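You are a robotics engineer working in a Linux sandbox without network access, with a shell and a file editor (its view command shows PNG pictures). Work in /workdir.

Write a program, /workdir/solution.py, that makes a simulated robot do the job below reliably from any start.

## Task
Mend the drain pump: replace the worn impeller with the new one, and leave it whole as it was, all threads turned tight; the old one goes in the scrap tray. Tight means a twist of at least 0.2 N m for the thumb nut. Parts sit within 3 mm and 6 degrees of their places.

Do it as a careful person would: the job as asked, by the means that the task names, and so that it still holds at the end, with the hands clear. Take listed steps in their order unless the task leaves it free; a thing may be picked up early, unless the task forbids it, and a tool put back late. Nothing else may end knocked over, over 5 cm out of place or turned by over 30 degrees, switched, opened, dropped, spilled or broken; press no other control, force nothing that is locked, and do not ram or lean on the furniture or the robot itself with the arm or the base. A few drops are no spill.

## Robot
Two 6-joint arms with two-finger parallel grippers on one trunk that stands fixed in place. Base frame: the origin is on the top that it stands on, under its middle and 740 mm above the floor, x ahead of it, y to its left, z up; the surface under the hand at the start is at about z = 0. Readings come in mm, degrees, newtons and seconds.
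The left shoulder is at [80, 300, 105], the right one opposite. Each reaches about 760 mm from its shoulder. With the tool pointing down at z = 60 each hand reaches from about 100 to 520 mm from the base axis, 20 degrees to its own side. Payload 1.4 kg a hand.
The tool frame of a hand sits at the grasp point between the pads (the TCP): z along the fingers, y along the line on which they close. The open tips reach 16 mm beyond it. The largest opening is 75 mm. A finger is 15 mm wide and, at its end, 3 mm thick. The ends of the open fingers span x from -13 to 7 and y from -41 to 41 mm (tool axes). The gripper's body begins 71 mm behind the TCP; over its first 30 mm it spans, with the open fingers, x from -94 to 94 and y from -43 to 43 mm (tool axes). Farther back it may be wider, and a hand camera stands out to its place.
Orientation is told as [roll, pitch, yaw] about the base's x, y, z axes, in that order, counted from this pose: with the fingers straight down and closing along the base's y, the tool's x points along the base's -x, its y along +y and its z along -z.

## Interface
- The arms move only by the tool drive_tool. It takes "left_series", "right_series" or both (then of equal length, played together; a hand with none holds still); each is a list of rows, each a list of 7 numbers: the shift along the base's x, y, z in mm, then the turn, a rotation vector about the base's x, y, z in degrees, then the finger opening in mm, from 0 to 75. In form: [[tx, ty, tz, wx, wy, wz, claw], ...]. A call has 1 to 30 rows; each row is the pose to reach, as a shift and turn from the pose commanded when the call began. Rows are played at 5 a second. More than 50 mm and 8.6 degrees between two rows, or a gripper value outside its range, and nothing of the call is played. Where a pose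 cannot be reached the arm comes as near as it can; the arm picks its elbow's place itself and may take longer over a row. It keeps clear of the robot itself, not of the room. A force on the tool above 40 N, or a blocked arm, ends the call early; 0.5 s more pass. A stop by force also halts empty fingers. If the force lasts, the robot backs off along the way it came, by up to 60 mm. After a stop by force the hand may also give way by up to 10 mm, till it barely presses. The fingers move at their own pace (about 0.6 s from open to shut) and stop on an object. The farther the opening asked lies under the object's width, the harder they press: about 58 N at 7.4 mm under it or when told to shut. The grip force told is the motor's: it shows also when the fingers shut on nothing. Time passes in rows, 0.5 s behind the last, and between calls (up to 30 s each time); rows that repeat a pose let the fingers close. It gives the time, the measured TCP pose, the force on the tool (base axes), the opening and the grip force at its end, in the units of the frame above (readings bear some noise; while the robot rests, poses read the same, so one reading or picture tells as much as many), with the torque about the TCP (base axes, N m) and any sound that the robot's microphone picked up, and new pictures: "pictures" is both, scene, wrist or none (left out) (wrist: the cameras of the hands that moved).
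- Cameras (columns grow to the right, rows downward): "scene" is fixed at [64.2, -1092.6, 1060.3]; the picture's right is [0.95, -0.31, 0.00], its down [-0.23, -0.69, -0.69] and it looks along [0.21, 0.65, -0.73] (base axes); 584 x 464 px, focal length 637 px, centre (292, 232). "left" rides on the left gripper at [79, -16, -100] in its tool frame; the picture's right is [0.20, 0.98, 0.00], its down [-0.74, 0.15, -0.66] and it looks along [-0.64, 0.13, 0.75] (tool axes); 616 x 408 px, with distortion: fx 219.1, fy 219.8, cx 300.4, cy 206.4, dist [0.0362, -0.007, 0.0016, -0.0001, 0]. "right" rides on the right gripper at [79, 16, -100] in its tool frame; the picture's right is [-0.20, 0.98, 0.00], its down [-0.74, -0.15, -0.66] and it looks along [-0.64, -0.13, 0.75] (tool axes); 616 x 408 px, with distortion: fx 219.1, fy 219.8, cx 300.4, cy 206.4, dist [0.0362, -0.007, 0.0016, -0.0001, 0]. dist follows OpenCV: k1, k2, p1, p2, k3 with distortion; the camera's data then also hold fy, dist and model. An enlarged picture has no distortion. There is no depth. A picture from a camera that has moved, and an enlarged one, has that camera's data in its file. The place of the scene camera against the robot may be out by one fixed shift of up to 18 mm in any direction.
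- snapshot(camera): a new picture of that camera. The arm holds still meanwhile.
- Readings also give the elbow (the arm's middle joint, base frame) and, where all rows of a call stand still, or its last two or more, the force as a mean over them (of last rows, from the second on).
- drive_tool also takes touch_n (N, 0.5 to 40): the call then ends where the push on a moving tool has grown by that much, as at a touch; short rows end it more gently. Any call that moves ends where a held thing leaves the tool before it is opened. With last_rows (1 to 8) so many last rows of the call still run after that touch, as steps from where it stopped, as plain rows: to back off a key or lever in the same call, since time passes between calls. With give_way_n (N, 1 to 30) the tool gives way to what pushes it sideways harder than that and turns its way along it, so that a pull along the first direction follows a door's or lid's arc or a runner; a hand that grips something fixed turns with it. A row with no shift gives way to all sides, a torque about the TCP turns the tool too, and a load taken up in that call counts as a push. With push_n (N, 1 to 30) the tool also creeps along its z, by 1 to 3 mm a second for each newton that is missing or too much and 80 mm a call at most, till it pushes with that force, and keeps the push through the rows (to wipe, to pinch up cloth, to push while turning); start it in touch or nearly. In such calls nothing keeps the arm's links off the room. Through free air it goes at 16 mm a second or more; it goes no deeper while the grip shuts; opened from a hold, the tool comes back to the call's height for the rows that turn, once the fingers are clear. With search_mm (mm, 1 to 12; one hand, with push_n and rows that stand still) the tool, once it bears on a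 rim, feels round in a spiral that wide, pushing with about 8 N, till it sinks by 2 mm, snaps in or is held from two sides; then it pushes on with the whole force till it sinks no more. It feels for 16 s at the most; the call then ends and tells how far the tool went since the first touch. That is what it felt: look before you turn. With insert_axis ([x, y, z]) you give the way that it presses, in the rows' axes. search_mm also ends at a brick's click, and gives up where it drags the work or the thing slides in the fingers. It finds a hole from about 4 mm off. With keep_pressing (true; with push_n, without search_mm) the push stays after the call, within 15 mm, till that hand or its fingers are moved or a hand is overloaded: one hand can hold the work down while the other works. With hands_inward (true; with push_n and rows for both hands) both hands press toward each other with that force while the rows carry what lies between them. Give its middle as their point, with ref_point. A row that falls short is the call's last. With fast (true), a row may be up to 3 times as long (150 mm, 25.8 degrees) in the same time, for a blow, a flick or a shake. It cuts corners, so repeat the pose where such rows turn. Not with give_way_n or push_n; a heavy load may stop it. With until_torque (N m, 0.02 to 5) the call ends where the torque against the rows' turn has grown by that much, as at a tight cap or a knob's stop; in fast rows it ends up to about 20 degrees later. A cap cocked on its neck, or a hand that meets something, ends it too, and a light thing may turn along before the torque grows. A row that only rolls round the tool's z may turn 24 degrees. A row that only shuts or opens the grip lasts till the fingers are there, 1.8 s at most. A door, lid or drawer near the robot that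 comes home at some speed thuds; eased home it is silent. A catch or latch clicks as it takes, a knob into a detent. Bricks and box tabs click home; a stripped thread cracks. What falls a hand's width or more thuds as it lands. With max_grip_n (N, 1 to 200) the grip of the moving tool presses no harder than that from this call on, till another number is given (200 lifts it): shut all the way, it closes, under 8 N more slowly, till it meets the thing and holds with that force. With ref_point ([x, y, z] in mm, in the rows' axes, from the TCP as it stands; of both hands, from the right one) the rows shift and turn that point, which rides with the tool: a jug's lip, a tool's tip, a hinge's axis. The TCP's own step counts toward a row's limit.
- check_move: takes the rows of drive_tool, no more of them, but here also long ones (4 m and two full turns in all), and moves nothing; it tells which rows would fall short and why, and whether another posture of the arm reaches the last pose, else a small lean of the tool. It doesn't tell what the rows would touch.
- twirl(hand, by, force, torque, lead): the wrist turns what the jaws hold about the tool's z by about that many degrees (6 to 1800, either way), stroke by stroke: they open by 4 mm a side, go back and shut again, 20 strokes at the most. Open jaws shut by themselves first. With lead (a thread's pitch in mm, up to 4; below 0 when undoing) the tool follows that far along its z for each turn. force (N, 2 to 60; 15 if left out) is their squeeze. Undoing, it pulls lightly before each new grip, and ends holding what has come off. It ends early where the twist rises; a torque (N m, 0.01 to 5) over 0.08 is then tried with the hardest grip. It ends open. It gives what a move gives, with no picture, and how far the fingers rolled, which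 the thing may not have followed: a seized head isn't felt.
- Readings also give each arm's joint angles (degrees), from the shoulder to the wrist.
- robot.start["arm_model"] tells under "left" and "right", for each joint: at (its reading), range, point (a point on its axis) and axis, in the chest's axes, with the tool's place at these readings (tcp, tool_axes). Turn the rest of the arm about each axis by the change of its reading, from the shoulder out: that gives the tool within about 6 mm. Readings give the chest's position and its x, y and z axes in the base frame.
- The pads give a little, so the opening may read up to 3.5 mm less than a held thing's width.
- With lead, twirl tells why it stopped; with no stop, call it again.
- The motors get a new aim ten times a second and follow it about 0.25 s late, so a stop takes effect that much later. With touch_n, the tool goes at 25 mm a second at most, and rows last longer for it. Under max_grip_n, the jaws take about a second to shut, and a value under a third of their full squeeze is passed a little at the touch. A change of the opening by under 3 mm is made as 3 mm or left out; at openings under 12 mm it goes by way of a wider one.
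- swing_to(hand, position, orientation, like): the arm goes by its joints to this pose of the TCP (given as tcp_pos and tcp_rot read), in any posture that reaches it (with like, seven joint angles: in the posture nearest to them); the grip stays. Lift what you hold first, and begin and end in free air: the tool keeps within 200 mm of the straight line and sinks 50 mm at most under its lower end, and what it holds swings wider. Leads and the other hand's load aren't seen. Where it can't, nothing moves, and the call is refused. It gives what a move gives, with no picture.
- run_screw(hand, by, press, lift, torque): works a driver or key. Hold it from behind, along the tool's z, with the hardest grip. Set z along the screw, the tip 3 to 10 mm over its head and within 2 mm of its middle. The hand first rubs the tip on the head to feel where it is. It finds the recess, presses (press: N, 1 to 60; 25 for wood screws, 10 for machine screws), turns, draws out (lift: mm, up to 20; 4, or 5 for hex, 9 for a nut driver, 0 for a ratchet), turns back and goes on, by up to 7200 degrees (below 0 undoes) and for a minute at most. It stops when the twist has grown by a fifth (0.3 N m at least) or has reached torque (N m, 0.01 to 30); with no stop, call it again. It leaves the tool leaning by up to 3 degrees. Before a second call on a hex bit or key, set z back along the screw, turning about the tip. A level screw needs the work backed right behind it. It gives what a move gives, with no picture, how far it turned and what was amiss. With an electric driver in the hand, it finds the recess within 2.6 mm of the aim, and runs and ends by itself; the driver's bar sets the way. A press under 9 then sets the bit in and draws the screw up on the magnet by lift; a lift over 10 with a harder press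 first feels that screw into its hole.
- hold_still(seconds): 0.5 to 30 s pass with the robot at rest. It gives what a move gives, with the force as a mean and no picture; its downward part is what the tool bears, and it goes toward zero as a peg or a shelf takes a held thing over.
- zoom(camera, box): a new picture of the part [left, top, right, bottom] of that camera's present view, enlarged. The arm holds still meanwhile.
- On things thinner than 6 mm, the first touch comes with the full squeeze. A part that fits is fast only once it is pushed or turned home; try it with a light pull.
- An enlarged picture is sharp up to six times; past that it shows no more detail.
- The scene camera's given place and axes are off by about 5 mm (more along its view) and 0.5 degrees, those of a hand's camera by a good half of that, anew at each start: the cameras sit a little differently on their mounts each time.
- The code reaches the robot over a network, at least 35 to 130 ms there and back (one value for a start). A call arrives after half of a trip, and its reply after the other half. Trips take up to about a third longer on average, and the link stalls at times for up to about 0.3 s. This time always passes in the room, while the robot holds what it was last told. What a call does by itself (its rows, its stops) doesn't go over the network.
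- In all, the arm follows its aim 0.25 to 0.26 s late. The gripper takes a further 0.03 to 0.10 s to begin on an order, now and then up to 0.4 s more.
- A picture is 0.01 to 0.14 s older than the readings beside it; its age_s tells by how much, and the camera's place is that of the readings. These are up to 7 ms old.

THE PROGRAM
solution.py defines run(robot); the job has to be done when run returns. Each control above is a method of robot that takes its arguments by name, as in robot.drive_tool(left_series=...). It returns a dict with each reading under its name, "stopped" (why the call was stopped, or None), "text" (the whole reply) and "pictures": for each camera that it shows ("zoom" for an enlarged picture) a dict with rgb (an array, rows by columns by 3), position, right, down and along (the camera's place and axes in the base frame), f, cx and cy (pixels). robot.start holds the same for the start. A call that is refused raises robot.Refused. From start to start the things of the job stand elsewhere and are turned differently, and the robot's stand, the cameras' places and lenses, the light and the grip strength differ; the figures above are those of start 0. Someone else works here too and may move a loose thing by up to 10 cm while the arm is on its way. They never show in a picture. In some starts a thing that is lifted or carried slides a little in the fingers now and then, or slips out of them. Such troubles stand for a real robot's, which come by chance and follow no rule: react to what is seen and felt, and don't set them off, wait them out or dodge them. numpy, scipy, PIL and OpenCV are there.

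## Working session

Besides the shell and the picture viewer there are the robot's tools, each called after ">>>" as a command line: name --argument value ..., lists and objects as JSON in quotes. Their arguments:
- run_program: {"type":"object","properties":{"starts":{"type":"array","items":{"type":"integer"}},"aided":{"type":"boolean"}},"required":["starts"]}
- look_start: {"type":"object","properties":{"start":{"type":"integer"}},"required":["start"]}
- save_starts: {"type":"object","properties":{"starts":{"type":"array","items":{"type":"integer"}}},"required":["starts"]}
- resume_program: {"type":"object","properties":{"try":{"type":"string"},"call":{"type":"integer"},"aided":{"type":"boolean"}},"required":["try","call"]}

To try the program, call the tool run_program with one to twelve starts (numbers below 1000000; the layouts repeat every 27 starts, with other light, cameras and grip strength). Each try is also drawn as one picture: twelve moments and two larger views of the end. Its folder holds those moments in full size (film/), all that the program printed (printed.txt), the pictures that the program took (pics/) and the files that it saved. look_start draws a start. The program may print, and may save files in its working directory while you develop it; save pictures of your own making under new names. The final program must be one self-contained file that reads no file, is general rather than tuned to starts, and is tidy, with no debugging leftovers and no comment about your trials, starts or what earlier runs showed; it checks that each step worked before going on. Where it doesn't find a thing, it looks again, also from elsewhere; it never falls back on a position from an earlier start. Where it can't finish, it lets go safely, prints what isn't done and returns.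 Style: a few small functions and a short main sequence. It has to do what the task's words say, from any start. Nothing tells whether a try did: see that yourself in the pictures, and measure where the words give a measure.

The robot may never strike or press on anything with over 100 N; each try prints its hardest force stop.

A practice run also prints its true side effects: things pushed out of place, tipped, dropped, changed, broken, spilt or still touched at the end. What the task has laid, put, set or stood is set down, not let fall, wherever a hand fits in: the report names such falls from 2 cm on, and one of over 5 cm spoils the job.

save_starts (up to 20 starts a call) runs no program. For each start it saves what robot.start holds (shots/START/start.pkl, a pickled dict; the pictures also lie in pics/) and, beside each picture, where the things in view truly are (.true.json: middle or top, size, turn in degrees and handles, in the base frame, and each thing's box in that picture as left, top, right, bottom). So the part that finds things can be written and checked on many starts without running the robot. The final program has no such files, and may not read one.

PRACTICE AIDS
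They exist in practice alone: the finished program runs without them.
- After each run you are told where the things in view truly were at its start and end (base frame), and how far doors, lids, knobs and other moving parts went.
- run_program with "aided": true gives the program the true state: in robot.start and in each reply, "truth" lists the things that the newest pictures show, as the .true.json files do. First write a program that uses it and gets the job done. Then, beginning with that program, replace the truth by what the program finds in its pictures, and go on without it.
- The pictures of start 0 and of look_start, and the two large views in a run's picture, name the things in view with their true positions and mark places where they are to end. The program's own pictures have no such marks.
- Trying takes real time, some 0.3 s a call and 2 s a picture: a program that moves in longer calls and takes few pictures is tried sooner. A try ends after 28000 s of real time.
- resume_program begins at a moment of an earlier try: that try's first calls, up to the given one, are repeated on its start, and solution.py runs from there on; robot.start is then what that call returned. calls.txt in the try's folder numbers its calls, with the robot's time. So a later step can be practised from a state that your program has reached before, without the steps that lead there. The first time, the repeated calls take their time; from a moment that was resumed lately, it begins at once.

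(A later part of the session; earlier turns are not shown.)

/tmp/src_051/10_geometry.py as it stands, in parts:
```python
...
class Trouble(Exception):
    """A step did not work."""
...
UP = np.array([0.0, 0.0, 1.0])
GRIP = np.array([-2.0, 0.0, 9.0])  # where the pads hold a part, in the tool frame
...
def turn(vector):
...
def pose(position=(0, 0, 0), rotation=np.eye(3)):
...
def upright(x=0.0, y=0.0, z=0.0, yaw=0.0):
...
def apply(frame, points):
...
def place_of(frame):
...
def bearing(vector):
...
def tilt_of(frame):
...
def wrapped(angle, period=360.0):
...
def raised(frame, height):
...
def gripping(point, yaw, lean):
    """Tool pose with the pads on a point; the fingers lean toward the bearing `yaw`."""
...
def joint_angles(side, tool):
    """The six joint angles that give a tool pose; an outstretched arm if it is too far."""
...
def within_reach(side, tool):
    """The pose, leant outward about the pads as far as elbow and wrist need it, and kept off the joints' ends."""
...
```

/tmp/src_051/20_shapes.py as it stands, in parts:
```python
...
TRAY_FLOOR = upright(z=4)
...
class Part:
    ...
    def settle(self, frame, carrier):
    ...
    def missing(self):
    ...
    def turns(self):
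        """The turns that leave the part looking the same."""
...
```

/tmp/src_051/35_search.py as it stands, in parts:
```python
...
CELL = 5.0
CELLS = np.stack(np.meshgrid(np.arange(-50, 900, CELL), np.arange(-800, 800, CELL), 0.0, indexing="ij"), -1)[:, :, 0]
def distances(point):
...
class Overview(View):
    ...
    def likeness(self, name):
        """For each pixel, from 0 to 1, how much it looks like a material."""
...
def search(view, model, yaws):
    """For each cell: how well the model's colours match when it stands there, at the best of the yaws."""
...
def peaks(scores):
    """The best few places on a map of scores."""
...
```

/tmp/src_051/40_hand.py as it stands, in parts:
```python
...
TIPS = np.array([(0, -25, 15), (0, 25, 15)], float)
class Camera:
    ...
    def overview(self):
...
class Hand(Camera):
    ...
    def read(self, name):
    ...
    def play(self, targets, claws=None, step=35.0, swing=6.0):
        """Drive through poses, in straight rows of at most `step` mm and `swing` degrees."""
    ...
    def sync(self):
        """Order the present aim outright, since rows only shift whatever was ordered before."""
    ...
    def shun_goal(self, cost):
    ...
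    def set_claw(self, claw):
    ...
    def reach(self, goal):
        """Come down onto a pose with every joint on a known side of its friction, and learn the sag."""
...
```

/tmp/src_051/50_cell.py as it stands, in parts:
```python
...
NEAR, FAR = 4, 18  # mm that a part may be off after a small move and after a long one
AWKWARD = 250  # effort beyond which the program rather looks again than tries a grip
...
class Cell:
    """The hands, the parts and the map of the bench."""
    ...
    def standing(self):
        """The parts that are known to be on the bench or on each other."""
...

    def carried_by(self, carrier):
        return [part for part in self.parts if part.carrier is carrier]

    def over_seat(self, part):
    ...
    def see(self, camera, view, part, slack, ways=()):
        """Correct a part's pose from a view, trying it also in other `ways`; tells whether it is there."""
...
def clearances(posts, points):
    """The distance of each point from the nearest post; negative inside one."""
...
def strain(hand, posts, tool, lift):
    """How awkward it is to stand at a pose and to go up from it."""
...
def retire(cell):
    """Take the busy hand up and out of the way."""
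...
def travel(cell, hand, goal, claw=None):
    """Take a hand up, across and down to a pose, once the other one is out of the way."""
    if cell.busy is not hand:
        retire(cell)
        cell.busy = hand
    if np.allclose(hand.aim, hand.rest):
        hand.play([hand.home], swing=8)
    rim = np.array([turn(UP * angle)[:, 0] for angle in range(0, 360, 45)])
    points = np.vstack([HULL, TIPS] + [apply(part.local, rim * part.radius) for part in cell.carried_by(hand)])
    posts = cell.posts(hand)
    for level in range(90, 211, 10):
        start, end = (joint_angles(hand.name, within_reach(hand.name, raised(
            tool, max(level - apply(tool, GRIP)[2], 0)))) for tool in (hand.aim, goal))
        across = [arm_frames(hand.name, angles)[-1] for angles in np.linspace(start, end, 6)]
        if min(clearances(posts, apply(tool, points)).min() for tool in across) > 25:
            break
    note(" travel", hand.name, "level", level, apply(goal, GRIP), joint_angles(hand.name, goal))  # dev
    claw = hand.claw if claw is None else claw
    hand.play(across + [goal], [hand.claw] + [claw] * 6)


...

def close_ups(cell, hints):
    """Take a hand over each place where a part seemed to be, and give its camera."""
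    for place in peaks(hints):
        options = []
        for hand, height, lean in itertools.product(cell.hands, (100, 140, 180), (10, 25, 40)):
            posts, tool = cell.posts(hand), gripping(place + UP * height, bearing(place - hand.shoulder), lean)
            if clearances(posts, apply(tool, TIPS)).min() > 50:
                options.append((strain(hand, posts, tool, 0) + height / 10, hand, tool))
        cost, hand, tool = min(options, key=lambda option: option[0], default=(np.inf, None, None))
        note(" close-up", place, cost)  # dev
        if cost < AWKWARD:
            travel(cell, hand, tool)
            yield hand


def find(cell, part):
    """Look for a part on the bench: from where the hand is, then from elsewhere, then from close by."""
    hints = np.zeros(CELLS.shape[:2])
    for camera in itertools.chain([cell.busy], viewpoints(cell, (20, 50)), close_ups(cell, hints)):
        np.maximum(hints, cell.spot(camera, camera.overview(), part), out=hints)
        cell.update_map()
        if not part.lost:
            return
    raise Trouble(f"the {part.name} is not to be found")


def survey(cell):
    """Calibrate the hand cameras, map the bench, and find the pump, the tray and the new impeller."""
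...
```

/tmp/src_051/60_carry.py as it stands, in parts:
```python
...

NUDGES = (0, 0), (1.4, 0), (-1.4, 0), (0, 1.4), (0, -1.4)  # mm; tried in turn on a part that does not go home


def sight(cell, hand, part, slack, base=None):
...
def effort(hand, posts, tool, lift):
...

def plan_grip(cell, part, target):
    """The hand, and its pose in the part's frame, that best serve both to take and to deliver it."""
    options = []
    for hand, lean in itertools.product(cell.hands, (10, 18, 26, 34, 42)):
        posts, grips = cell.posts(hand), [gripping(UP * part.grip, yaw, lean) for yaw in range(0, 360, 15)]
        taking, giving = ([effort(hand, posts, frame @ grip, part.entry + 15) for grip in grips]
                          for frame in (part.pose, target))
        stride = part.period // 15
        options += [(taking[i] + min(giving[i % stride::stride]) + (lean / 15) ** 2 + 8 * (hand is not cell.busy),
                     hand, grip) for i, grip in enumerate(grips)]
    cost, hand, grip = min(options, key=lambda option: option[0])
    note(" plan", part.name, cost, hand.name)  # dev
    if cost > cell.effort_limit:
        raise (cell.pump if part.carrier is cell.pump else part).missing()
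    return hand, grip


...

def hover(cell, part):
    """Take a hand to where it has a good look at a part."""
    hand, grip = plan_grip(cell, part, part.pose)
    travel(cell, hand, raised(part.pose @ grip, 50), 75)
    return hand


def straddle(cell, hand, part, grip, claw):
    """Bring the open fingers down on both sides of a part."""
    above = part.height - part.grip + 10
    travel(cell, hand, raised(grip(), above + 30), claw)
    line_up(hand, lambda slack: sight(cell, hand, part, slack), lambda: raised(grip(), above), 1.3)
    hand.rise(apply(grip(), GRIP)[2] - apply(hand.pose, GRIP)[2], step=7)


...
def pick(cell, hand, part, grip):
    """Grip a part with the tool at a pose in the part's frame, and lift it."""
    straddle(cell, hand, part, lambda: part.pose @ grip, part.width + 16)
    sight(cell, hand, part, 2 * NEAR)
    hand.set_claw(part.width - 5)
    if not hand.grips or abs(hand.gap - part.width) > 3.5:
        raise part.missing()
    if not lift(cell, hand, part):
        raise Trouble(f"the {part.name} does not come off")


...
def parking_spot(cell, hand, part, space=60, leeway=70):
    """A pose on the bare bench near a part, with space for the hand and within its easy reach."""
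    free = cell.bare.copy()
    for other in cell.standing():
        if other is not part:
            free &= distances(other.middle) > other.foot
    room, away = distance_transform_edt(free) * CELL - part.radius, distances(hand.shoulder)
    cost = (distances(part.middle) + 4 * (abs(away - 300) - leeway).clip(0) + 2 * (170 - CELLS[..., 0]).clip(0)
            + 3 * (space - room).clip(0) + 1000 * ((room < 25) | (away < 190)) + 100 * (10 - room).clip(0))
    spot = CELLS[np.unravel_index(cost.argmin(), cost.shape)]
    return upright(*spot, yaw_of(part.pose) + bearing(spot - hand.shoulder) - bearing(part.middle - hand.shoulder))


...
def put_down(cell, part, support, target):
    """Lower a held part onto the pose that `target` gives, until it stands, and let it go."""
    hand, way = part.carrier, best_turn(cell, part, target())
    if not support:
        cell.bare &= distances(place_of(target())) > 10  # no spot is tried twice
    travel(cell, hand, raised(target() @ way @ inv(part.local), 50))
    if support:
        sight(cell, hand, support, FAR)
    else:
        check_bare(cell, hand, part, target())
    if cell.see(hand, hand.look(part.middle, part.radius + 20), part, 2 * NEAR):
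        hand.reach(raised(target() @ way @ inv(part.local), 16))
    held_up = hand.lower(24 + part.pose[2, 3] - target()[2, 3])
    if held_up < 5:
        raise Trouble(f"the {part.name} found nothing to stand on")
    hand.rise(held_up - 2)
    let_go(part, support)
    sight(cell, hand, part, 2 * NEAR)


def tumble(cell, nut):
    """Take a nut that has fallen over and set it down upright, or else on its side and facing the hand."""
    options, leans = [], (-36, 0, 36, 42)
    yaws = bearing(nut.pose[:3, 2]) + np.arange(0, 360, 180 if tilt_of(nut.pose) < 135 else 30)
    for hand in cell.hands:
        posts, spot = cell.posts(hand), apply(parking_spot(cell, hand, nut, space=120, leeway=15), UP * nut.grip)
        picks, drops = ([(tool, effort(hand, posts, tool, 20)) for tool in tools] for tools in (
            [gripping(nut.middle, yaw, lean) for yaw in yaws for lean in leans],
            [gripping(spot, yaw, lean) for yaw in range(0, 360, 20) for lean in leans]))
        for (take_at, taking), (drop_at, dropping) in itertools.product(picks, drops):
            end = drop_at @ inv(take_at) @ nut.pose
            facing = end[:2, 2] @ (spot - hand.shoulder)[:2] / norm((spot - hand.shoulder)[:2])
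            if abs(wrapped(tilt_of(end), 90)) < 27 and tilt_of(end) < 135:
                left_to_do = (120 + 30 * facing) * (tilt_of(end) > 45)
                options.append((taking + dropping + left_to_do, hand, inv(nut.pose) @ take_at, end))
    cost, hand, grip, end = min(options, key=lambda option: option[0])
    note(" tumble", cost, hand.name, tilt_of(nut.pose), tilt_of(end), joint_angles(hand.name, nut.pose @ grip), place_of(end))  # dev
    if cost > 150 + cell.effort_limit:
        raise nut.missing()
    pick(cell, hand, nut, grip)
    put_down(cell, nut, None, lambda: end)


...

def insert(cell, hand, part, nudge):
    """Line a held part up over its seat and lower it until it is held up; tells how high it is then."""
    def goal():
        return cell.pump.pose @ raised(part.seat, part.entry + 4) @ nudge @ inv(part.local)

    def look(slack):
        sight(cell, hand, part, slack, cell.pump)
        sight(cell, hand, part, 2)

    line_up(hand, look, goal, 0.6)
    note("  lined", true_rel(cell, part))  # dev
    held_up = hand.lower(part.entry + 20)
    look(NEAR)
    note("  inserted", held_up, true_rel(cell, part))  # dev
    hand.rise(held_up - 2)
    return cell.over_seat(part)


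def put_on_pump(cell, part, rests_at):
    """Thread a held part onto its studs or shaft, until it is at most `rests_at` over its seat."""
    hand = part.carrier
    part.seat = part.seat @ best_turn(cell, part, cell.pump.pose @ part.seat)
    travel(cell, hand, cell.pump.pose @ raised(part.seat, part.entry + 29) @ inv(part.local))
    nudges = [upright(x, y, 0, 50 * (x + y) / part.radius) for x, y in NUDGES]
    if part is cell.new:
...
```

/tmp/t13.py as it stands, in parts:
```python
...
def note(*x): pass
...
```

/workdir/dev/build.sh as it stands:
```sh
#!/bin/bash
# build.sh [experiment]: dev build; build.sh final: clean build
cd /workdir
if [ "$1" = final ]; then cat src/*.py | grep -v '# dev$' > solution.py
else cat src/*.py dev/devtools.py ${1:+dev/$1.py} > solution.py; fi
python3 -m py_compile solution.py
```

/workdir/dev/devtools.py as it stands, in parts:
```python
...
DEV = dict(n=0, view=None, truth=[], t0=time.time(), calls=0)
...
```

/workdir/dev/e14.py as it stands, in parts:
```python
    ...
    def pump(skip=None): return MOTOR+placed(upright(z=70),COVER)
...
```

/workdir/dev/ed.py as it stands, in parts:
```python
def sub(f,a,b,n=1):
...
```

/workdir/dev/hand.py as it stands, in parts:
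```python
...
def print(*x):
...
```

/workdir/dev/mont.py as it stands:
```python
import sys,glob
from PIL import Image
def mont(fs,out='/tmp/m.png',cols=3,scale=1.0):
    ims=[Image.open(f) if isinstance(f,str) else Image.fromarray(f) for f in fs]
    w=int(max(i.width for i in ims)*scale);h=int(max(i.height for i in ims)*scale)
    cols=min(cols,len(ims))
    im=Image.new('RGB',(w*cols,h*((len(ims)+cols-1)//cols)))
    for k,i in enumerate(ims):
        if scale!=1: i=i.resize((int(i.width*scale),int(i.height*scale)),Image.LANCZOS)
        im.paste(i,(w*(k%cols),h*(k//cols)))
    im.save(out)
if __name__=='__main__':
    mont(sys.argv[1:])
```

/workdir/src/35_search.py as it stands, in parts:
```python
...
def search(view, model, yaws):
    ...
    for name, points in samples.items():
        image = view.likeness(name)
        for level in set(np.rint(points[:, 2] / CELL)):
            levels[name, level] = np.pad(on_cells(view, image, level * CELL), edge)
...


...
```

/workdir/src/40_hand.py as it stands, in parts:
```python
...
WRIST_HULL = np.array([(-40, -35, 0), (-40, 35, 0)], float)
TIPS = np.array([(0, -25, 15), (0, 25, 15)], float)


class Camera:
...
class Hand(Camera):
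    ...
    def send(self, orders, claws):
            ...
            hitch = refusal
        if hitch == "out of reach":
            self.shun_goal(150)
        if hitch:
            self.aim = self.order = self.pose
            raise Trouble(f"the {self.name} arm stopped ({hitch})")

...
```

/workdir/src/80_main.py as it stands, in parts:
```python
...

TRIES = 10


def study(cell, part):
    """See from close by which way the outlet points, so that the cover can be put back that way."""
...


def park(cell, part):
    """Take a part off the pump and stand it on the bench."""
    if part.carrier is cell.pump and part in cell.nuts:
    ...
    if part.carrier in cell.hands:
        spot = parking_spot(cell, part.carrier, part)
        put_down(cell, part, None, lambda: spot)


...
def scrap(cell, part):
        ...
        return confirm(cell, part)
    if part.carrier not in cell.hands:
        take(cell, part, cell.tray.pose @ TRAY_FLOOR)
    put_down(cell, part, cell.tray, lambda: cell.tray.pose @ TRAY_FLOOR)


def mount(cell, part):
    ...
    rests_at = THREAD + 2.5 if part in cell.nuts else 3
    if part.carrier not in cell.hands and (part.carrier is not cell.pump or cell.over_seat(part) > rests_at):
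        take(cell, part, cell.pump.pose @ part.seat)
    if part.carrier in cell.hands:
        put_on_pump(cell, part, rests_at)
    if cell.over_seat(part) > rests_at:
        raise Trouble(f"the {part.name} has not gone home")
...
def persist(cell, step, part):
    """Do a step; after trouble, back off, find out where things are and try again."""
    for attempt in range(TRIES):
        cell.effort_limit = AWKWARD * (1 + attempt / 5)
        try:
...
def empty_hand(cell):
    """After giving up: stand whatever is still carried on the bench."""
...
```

```bash
cd /workdir; for s in 2025 2026 2032; do ls runs/051_start$s/pics | grep -v zoom | grep png | tail -22 | tr '\n' ' '; echo; done; ls runs/051_start2026/film
```

```text
260_right.png 288_right.png 410_right.png 412_scene.png 684_right.png 686_scene.png 690_right.png 692_scene.png 696_right.png 698_scene.png 702_right.png 704_scene.png 708_right.png 710_scene.png 714_right.png 716_scene.png 720_right.png 722_scene.png 726_right.png 728_scene.png 732_right.png 734_scene.png 
021_left.png 028_scene.png 034_right.png 038_scene.png 042_right.png 048_scene.png 052_scene.png 053_scene.png 134_right.png 202_right.png 204_scene.png 257_right.png 283_right.png 414_right.png 416_scene.png 429_right.png 431_scene.png 444_right.png 472_right.png 606_right.png 608_scene.png 623_left.png 
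956_scene.png 958_right.png 959_scene.png 963_right.png 964_scene.png 966_right.png 967_scene.png 969_right.png 972_scene.png 974_right.png 975_scene.png 980_left.png 981_scene.png 983_left.png 984_scene.png 986_left.png 987_scene.png 990_scene.png 993_scene.png 996_right.png 997_scene.png 999_right.png 
00_0s.png
01_43s.png
02_81s.png
03_118s.png
04_172s.png
05_268s.png
06_368s.png
07_569s.png
08_627s.png
09_732s.png
10_866s.png
11_1013s.png
```

View /workdir/runs/051_start2026/film.png

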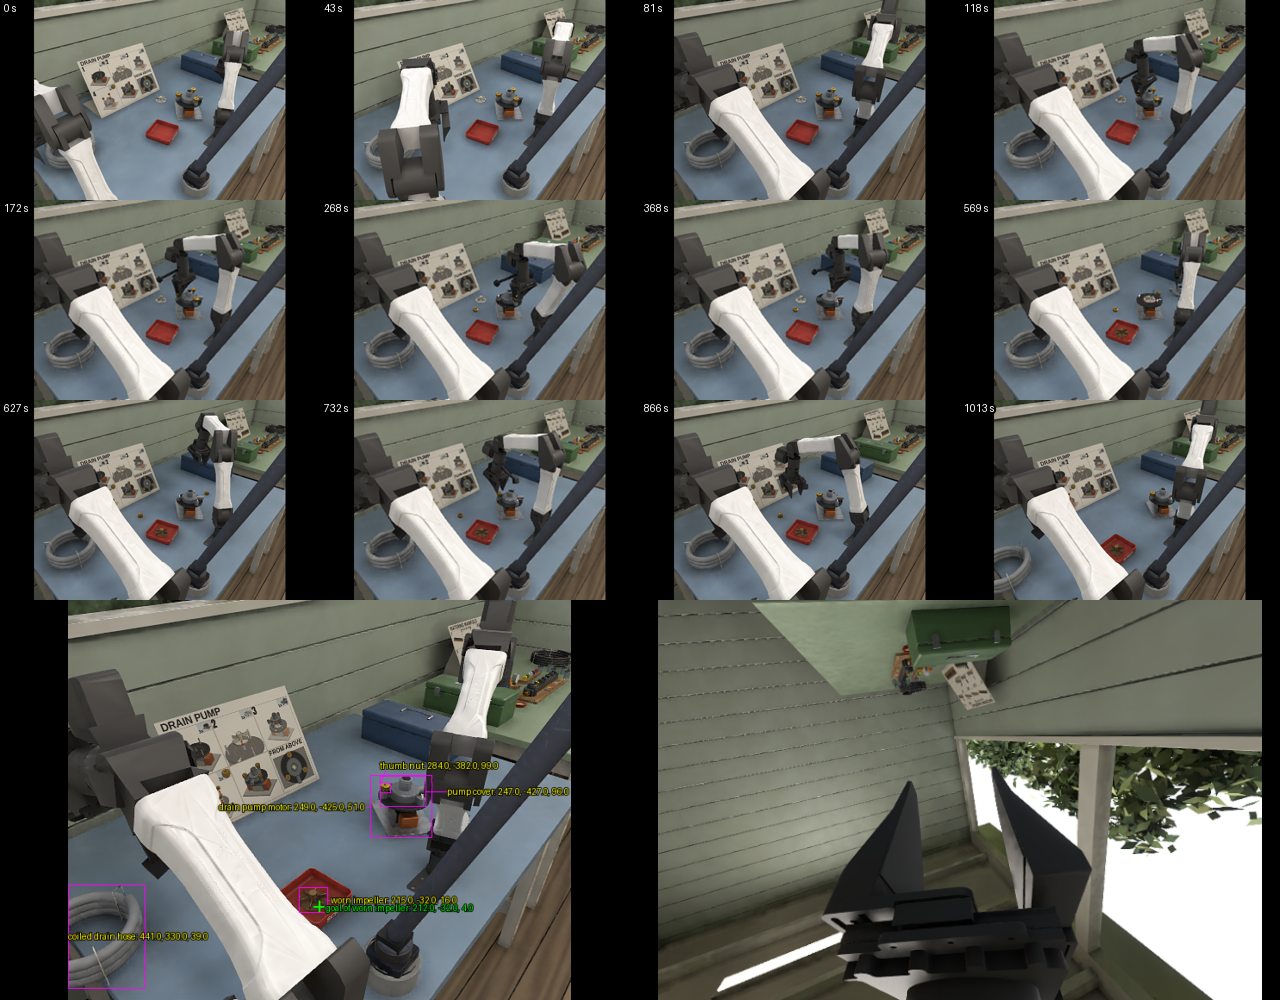

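View /workdir/runs/051_start2025/film.png

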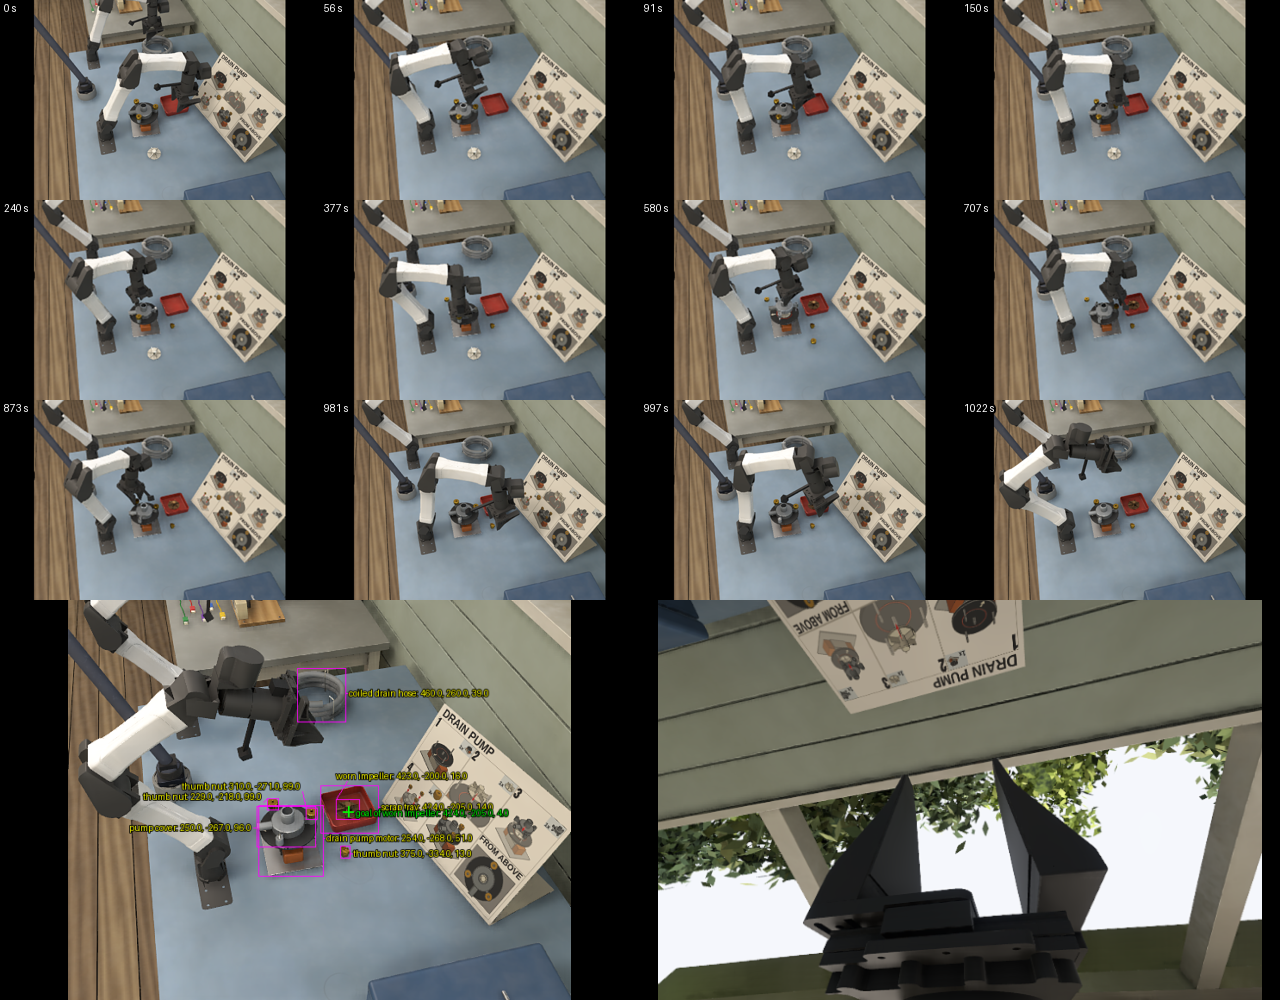

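```bash
cd /workdir; cat > /tmp/t14.py <<'E'
import glob,re,os
for d in sorted(glob.glob('/workdir/runs/0[2-4]*_*')):
    if not os.path.exists(d+'/log.txt'): continue
    L=open(d+'/log.txt').read().split('\n'); step=''
    for i,l in enumerate(L):
        if l.startswith('STEP'): step=' '.join(l.split()[1:3])
        if l.startswith('  !!') and 'held thing left' in l:
            p=re.search(r'\[(.*?)\]',l)[1].split()
            nxt=[x for x in L[i:i+400] if re.match(r'   (spot|see) \d+ (thumb nut|cover|new imp|worn imp).* 0\.[6-9]\d? \[',x) and x.rstrip().endswith(')')]
            print(os.path.basename(d),step,[int(float(v)) for v in p],'->',nxt[0].split(']')[-1] if nxt else '')
E
python3 /tmp/t14.py; python3 dev/show.py 051_start2025 732_right 733_zoom 736_zoom @051_start2032 999_right 996_right 997_scene; ls runs/051_start2025/pics | tail -8
```

```text
025_start19 park thumb [283, -148, 142] ->  (372, -191, 99, -146, 0)
025_start5 park thumb [429, -357, 116] ->  (409, -362, 105, 65, 0)
025_start5 park thumb [428, -356, 113] ->  (408, -363, 105, 68, 0)
025_start5 park thumb [423, -354, 112] ->  (408, -364, 105, 69, 0)
025_start5 park thumb [427, -371, 115] -> 
028_start5 park thumb [390, -313, 176] ->  (277, -363, 9, -67, 0)
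031_start32 drop thumb [360, -464, 97] ->  (352, -467, 60, 106, 109)
031_start32 drop thumb [348, -460, 37] ->  (346, -469, 13, 173, 90)
032_start8 park thumb [311, -343, 119] ->  (292, -337, 105, 26, 0)
033_start68 park thumb [408, -357, 176] -> 
033_start68 mount thumb [366, -260, 111] ->  (330, -562, 65, -21, 108)
033_start68 mount thumb [368, -260, 112] ->  (330, -562, 65, -21, 108)
033_start68 mount thumb [368, -260, 111] ->  (330, -562, 65, -21, 108)
033_start68 mount thumb [324, -352, 111] ->  (314, -349, 99, -49, 0)
033_start76 park thumb [262, -440, 71] ->  (319, -444, 9, 19, 180)
040_start140 park thumb [423, -440, 179] ->  (439, -406, 13, -4, 159)
040_start144 park thumb [287, -238, 47] -> 
041_start140 park thumb [343, -230, 180] ->  (419, -237, 15, 141, 180)
041_start140 mount thumb [230, -87, 171] ->  (101, -61, 9, -25, 180)
041_start147 park thumb [168, 71, 74] ->  (199, 112, 9, 150, 180)
041_start147 mount thumb [307, 126, 42] ->  (323, 155, 13, -31, 90)
041_start164 park thumb [287, -267, 42] ->  (287, -271, 9, -157, 0)
041_start5 park thumb [484, -371, 173] ->  (462, -736, 13, -110, 90)
041_start68 park thumb [255, -523, 43] ->  (256, -526, 9, 76, 0)
042_start144 mount cover [277, -366, 150] ->  (283, -364, 26, -122, 0)
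042_start168 mount thumb [301, -256, 135] ->  (293, -212, 9, 3, 180)
042_start172 park thumb [354, 126, 148] ->  (355, 131, 105, 36, 0)
042_start172 park thumb [367, 143, 123] ->  (352, 140, 105, 42, 0)
042_start173 mount thumb [272, -399, 176] ->  (239, -376, 9, 68, 180)
042_start173 mount thumb [241, -381, 105] ->  (192, -380, 9, 48, 180)
042_start173 mount thumb [190, -387, 62] ->  (233, -454, 59, 100, 115)
043_start177 park thumb [359, -92, 40] ->  (375, -97, 13, -114, 90)
043_start179 park thumb [270, -174, 167] ->  (247, -15, 13, 164, 90)
048_start2009 mount thumb [192, 33, 86] ->  (153, 27, 9, -98, 180)
732_right.json
732_right.png
733_zoom.json
733_zoom.png
734_scene.json
734_scene.png
736_zoom.json
736_zoom.png
```

View /tmp/m.png

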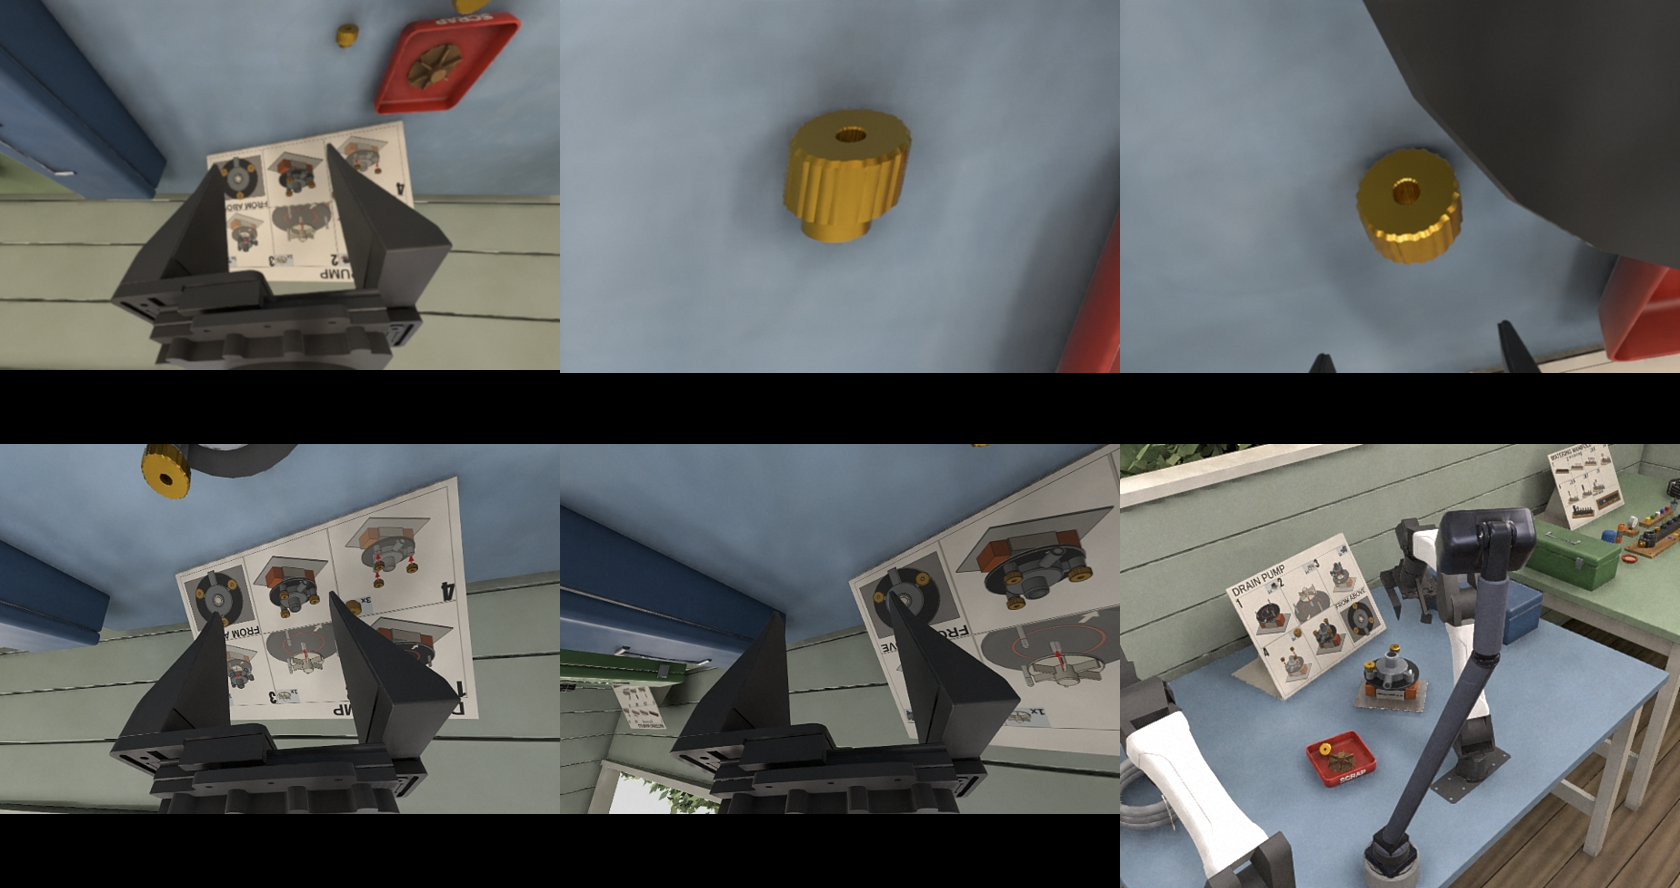

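```bash
cd /workdir; cat dev/ed.py; python3 - <<'E'
import sys; sys.path.insert(0,'dev')
from ed import *
# search: a part may also lie in the tray
sub('35_search','''        image = view.likeness(name)
''','''        image = view.likeness(name) + (name == "bench") * view.likeness("red")  # or the floor of the tray
''')
# hand
sub('40_hand','''        if hitch == "out of reach":
            self.shun_goal(150)
        if hitch:
''','''        if hitch:
            self.shun_goal(0 if "held thing" in str(hitch) else 150)
''')
sub('40_hand','''TIPS = np.array([(0, -25, 15), (0, 25, 15)], float)
''','''TIPS = np.array([(0, -25, 15), (0, 25, 15)], float)
PADS = np.array([(x, side, z) for z in (15, 7, -1, -9) for x in np.linspace(6, z - 20, 4) for side in (-1, 1)])
''')
# cell
sub('50_cell','''    if cell.busy is not hand:
        retire(cell)
''','''    if norm(apply(within_reach(hand.name, goal), GRIP) - apply(goal, GRIP)) > 25:
        raise Trouble(f"it is too far for the {hand.name} hand")
    if cell.busy is not hand:
        retire(cell)
''')
s=open('src/50_cell.py').read()
a=s.index('def close_ups'); b=s.index('def find(')
s=s[:a]+'''def close_ups(cell, hints):
    """Take a hand over each place where a part seemed to be, and give its camera."""
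    for place in peaks(hints):
        options = []
        for hand, height, lean in itertools.product(cell.hands, (100, 140, 180), (10, 25, 40)):
            posts, tool = cell.posts(hand), gripping(place + UP * height, bearing(place - hand.shoulder), lean)
            if clearances(posts, apply(tool, TIPS)).min() > 50:
                options.append((strain(hand, posts, tool, 0) + height / 10 + 8 * (hand is not cell.busy), hand, tool))
        cost, hand, tool = min(options, key=lambda option: option[0], default=(np.inf, None, None))
        note(" close-up", place, cost)  # dev
        if cost < AWKWARD:
            travel(cell, hand, tool)
            yield hand


def inspect(cell, part):
    """See from close by just how a part lies, and where the tray is if that is beside it."""
    for hand in close_ups(cell, 1.0 * (distances(part.middle) < CELL)):
        cell.spot(hand, hand.overview(), part, distances(part.middle) < 60)
        for thing in [cell.tray] * (cell.tray in cell.neighbours(part)) + [part]:
            cell.see(hand, hand.look(thing.middle, thing.radius + 30), thing, FAR)


'''+s[b:]
open('src/50_cell.py','w').write(s)
sub('50_cell','''    def carried_by(self, carrier):
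''','''    def neighbours(self, part):
        return [other for other in self.standing()
                if other is not part and norm((other.middle - part.middle)[:2]) < other.foot + 50]

    def carried_by(self, carrier):
''')
# carry
s=open('src/60_carry.py').read()
a=s.index('def plan_grip'); b=s.index('def straddle')
s=s[:a]+'''def jam(cell, part, tool):
    """How badly its neighbours on the bench are in the way of the open fingers at a part."""
    gaps = np.full(len(PADS), 4.0)
    for other in cell.neighbours(part) if part.carrier is None else ():
        points = apply(inv(other.pose) @ tool, PADS * (1, part.width / 2 + 10, 1))
        for solid in other.model:
            gaps = np.minimum(gaps, (points @ solid.planes[:, :3].T + solid.planes[:, 3]).max(1))
    return ((4 - gaps) ** 2).sum()


def plan_grip(cell, part, target):
    """The cost, the hand, and its pose in the part's frame, that best serve to take a part and to deliver it."""
    options = []
    for hand, lean in itertools.product(cell.hands, (10, 18, 26, 34, 42)):
        posts, grips = cell.posts(hand), [gripping(UP * part.grip, yaw, lean) for yaw in range(0, 360, 15)]
        taking, giving = ([effort(hand, posts, frame @ grip, part.entry + 15) for grip in grips]
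                          for frame in (part.pose, target))
        stride, extra = part.period // 15, (lean / 15) ** 2 + 8 * (hand is not cell.busy)
        options += [(taking[i] + jam(cell, part, part.pose @ grip) + min(giving[i % stride::stride]) + extra,
                     hand, grip) for i, grip in enumerate(grips)]
    note(" plan", part.name, *[getattr(v, 'name', v) for v in min(options, key=lambda option: option[0])[:2]])  # dev
    return min(options, key=lambda option: option[0])


def best_turn(cell, part, target):
    """Of the ways in which a held part may stand at a target, the cost of the easiest, and that way."""
    hand, posts = part.carrier, cell.posts(part.carrier)
    return min(((effort(hand, posts, target @ way @ inv(part.local), part.entry + 15), way) for way in part.turns()),
               key=lambda option: option[0])


'''+s[b:]
a=s.index('def tumble'); b=s.index('def insert')
s=s[:a]+'''def drops(cell, hand, nut):
    """Tool poses, with their costs, in which a hand could let go of a fallen nut in an open place."""
    posts, spot = cell.posts(hand), apply(parking_spot(cell, hand, nut, space=120, leeway=15), UP * nut.grip)
    tools = [gripping(spot, yaw, lean) for yaw in range(0, 360, 20) for lean in LEANS]
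    return [(effort(hand, posts, tool, 20), tool) for tool in tools]


def best_drop(hand, tools, local):
    """The cost and the pose of a held nut that is set down upright, or else on its side and facing the hand."""
    options = [(np.inf, None)]
    for cost, tool in tools:
        end, outward = tool @ local, (place_of(tool) - hand.shoulder)[:2]
        off, facing = wrapped(tilt_of(end), 90), end[:2, 2] @ outward / norm(outward)
        if abs(off) < 27 and tilt_of(end) < 135:
            options.append((cost + (off / 10) ** 2 + (120 + 30 * facing) * (tilt_of(end) > 45), end))
    return min(options, key=lambda option: option[0])


def plan_rescue(cell, nut):
    """The cost, the hand and the grip, on rim or ends, to bring a stray nut nearer to standing in the open."""
    options, lying = [], 45 < tilt_of(nut.pose) < 135
    for hand in cell.hands:
        posts, tools = cell.posts(hand), drops(cell, hand, nut)
        for yaw, lean in itertools.product(range(0, 360, 90 if lying else 30), LEANS):
            tool = gripping(nut.middle, bearing(nut.pose[:3, 2]) + yaw, lean)
            taking = effort(hand, posts, tool, 20) + jam(cell, nut, tool)
            options.append((taking + best_drop(hand, tools, inv(tool) @ nut.pose)[0], taking, hand, tool))
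    _, cost, hand, tool = min(options, key=lambda option: option[0])
    note(" tumble", _, cost, hand.name, tilt_of(nut.pose), 'ends' if abs((inv(nut.pose) @ tool)[2, 1]) > .7 else 'rim', joint_angles(hand.name, tool), nut.middle, 'jam', jam(cell, nut, tool))  # dev
    return cost, hand, inv(nut.pose) @ tool


def held_upright(part):
    return tilt_of(part.local) > 130


def set_aside(cell, part):
    """Put a held part on the bench."""
    hand = part.carrier
    cost, end = (0, parking_spot(cell, hand, part)) if held_upright(part) else best_drop(
        hand, drops(cell, hand, part), part.local)
    note(" aside", cost, end is not None and tilt_of(end), end is not None and place_of(end))  # dev
    if cost > 150 + cell.effort_limit:
        raise Trouble(f"there is no room for the {part.name}")
    put_down(cell, part, None, lambda: end)


def take(cell, part, target):
    """Get a part into a hand that can bring it to a target, by way of the bench if need be."""
    for _ in range(5):
        if part.carrier not in cell.hands:
            cost, hand, grip = plan_grip(cell, part, target)
            if part in cell.nuts and part.carrier is None and (cost > AWKWARD or tilt_of(part.pose) > 20):
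                cost, hand, grip = plan_rescue(cell, part)
            if cost > cell.effort_limit:
                raise (cell.pump if part.carrier is cell.pump else part).missing()
            pick(cell, hand, part, grip)
        if held_upright(part) and best_turn(cell, part, target)[0] < 100 + cell.effort_limit:
            return
        set_aside(cell, part)
    raise Trouble(f"the {part.name} cannot be taken the right way")


'''+s[b:]
open('src/60_carry.py','w').write(s)
sub('60_carry','''tried in turn on a part that does not go home
''','''tried in turn on a part that does not go home
LEANS = -36, -18, 0, 18, 36, 42  # of the fingers at a fallen nut; two of them 72 degrees apart stand it up
''')
sub('60_carry','''    above = part.height - part.grip + 10
''','''    above = part.height - part.grip + (10 if tilt_of(part.pose) < 45 else 18)
''')
sub('60_carry','''    hand.set_claw(part.width - 5)
    if not hand.grips or abs(hand.gap - part.width) > 3.5:
''','''    width = part.height if abs(grip[2, 1]) > 0.7 else part.width
    hand.set_claw(width - 5)
    if not hand.grips or abs(hand.gap - width) > 3.5:
''')
sub('60_carry','''    """A pose on the bare bench near a part, with space for the hand and within its easy reach."""
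    free = cell.bare.copy()
''','''    """A pose on the bare bench, on a part's side of the pump, with space for the hand and in its easy reach."""
    free, side = cell.bare.copy(), (part.middle - cell.pump.middle) * (1, 1, 0)
''')
sub('60_carry','''    cost = (distances(part.middle) + 4 * (abs(away - 300) - leeway).clip(0) + 2 * (170 - CELLS[..., 0]).clip(0)
            + 3 * (space - room).clip(0) + 1000 * ((room < 25) | (away < 190)) + 100 * (10 - room).clip(0))
''','''    cost = (distances(cell.pump.middle + side / max(norm(side) / 70, 1))
            + 4 * (abs(away - 300) - leeway).clip(0) + 2 * (170 - CELLS[..., 0]).clip(0)
            + 3 * (space - room).clip(0) + 1000 * ((room < 25) | (away < 190)) + 100 * (10 - room).clip(0))
''')
sub('60_carry','best_turn(cell, part, target())\n','best_turn(cell, part, target())[1]\n')
sub('60_carry','best_turn(cell, part, cell.pump.pose @ part.seat)\n','best_turn(cell, part, cell.pump.pose @ part.seat)[1]\n')
# main
sub('80_main','TRIES = 10','TRIES = 14')
sub('80_main','attempt / 5','attempt / 7')
sub('80_main','''def study(cell, part):''','''def hover(cell, part):
    """Take a hand to where it has a good look at a part."""
    cost, hand, grip = plan_grip(cell, part, part.pose)
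    if cost > cell.effort_limit:
        raise (cell.pump if part.carrier is cell.pump else part).missing()
    travel(cell, hand, raised(part.pose @ grip, 50), 75)
    return hand


def study(cell, part):''')
sub('80_main','''        spot = parking_spot(cell, part.carrier, part)
        put_down(cell, part, None, lambda: spot)
''','''        set_aside(cell, part)
''')
sub('80_main','''    if part.carrier not in cell.hands:
        take(cell, part, cell.tray.pose @ TRAY_FLOOR)
''','''    take(cell, part, cell.tray.pose @ TRAY_FLOOR)
''')
sub('80_main','''    if part.carrier not in cell.hands and (part.carrier is not cell.pump or cell.over_seat(part) > rests_at):
        take(cell, part, cell.pump.pose @ part.seat)
    if part.carrier in cell.hands:
        put_on_pump(cell, part, rests_at)
''','''    if part.carrier is not cell.pump or cell.over_seat(part) > rests_at:
        take(cell, part, cell.pump.pose @ part.seat)
        put_on_pump(cell, part, rests_at)
''')
sub('80_main','''    find(cell, part)
''','''    find(cell, part)
    if part in cell.nuts:
        inspect(cell, part)
''')
sub('80_main','''                park(cell, part)
''','''                set_aside(cell, part)
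''')
E
awk 'length>120' src/*.py | grep -v '# dev$'; dev/build.sh
```

```text
def sub(f,a,b,n=1):
    f='/workdir/src/'+f+'.py'; s=open(f).read(); assert s.count(a)>=1,(f,a); assert n==0 or s.count(a)==n,(f,a,s.count(a)); open(f,'w').write(s.replace(a,b))
def cut(f,a,b,new):
    """replace from the start of a up to (not including) b"""
    f='/workdir/src/'+f+'.py'; s=open(f).read(); i=s.index(a); j=s.index(b,i+1) if b else len(s); open(f,'w').write(s[:i]+new+s[j:])
```

```bash
cd /workdir; python3 - <<'E'
import sys; sys.path.insert(0,'dev')
from ed import *
sub('40_hand','''            self.shun_goal(0 if "held thing" in str(hitch) else 150)
''','''            if "held thing" not in str(hitch):
                self.shun_goal(150)
''')
sub('35_search','''        image = view.likeness(name) + (name == "bench") * view.likeness("red")  # or the floor of the tray
''','''        image = view.likeness(name)
        if name == "bench":
            image += view.likeness("red")  # the floor of the tray
''')
E
cat > dev/e52.py <<'E'
# recovery practice: let a nut fall at assorted places, then fetch it again
def print(*x): note('PRINT', *x)
def fetch(cell, nut):
    take(cell, nut, cell.pump.pose @ nut.seat)
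def run(robot):
    import builtins
    rng = np.random.default_rng(int(abs(robot.start['left_tcp_pos'][0] * 1000)) + SEED)
    cell = Cell(robot); survey(cell)
    persist(cell, study, cell.cover)
    persist(cell, scrap, cell.new)
    nuts = list(cell.nuts); nut = None; out = []
    for kind in KINDS:
        if DEV['calls'] > 900: break
        try:
            if nut is None:
                if not nuts: break
                nut = nuts.pop(0); persist(cell, unscrew, nut)
            hand = nut.carrier; a = rng.uniform(0, 360); d = turn(UP * a)[:, 0]
            if kind == 'tray': p, h, v = cell.tray.middle + d * rng.uniform(20, 45), 90, 0
            elif kind == 'pump': p, h, v = cell.pump.middle + d * rng.uniform(60, 100), 170, 1
            else: p, h, v = cell.pump.middle + d * rng.uniform(110, 180), 160, 1
            p = p * (1, 1, 0); r = norm((p - hand.shoulder)[:2])
            if not 170 < r < 520 or not cell.bare[np.unravel_index(distances(p).argmin(), cell.bare.shape)]: continue
            tool = gripping(p + UP * h, bearing(p - hand.shoulder), 15)
            travel(cell, hand, pose(-d * 50 * v) @ tool)
            hand.play([pose(-d * 15 * v) @ tool, pose(d * 19 * v) @ tool], [hand.claw, 45])
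        except Trouble as t:
            note('SETUP TROUBLE', t)
            if nut is None or nut.carrier not in cell.hands: nut = None; continue
        robot.hold_still(seconds=2)
        nut.settle(nut.pose, None); nut.lost = True; cell.busy.set_claw(45); cell.busy.sync()
        note('STEP DROP', kind, 'call', DEV['calls']); c0 = DEV['calls']
        try:
            persist(cell, fetch, nut); out.append(f'{kind}:ok{DEV["calls"] - c0}')
        except Trouble as t:
            out.append(f'{kind}:FAIL {t}'); note('STEP FAILED', t); empty_hand(cell); nut.lost = False; nut.local = upright(800, 0); nut.carrier = None; nut = None
        for h in cell.hands: h.snags = []
    builtins.print(out)
SEED = 0; KINDS = ['tray', 'pump', 'open', 'tray', 'pump', 'open', 'pump', 'open']
E
dev/build.sh e52
```

```text
(no output)
```

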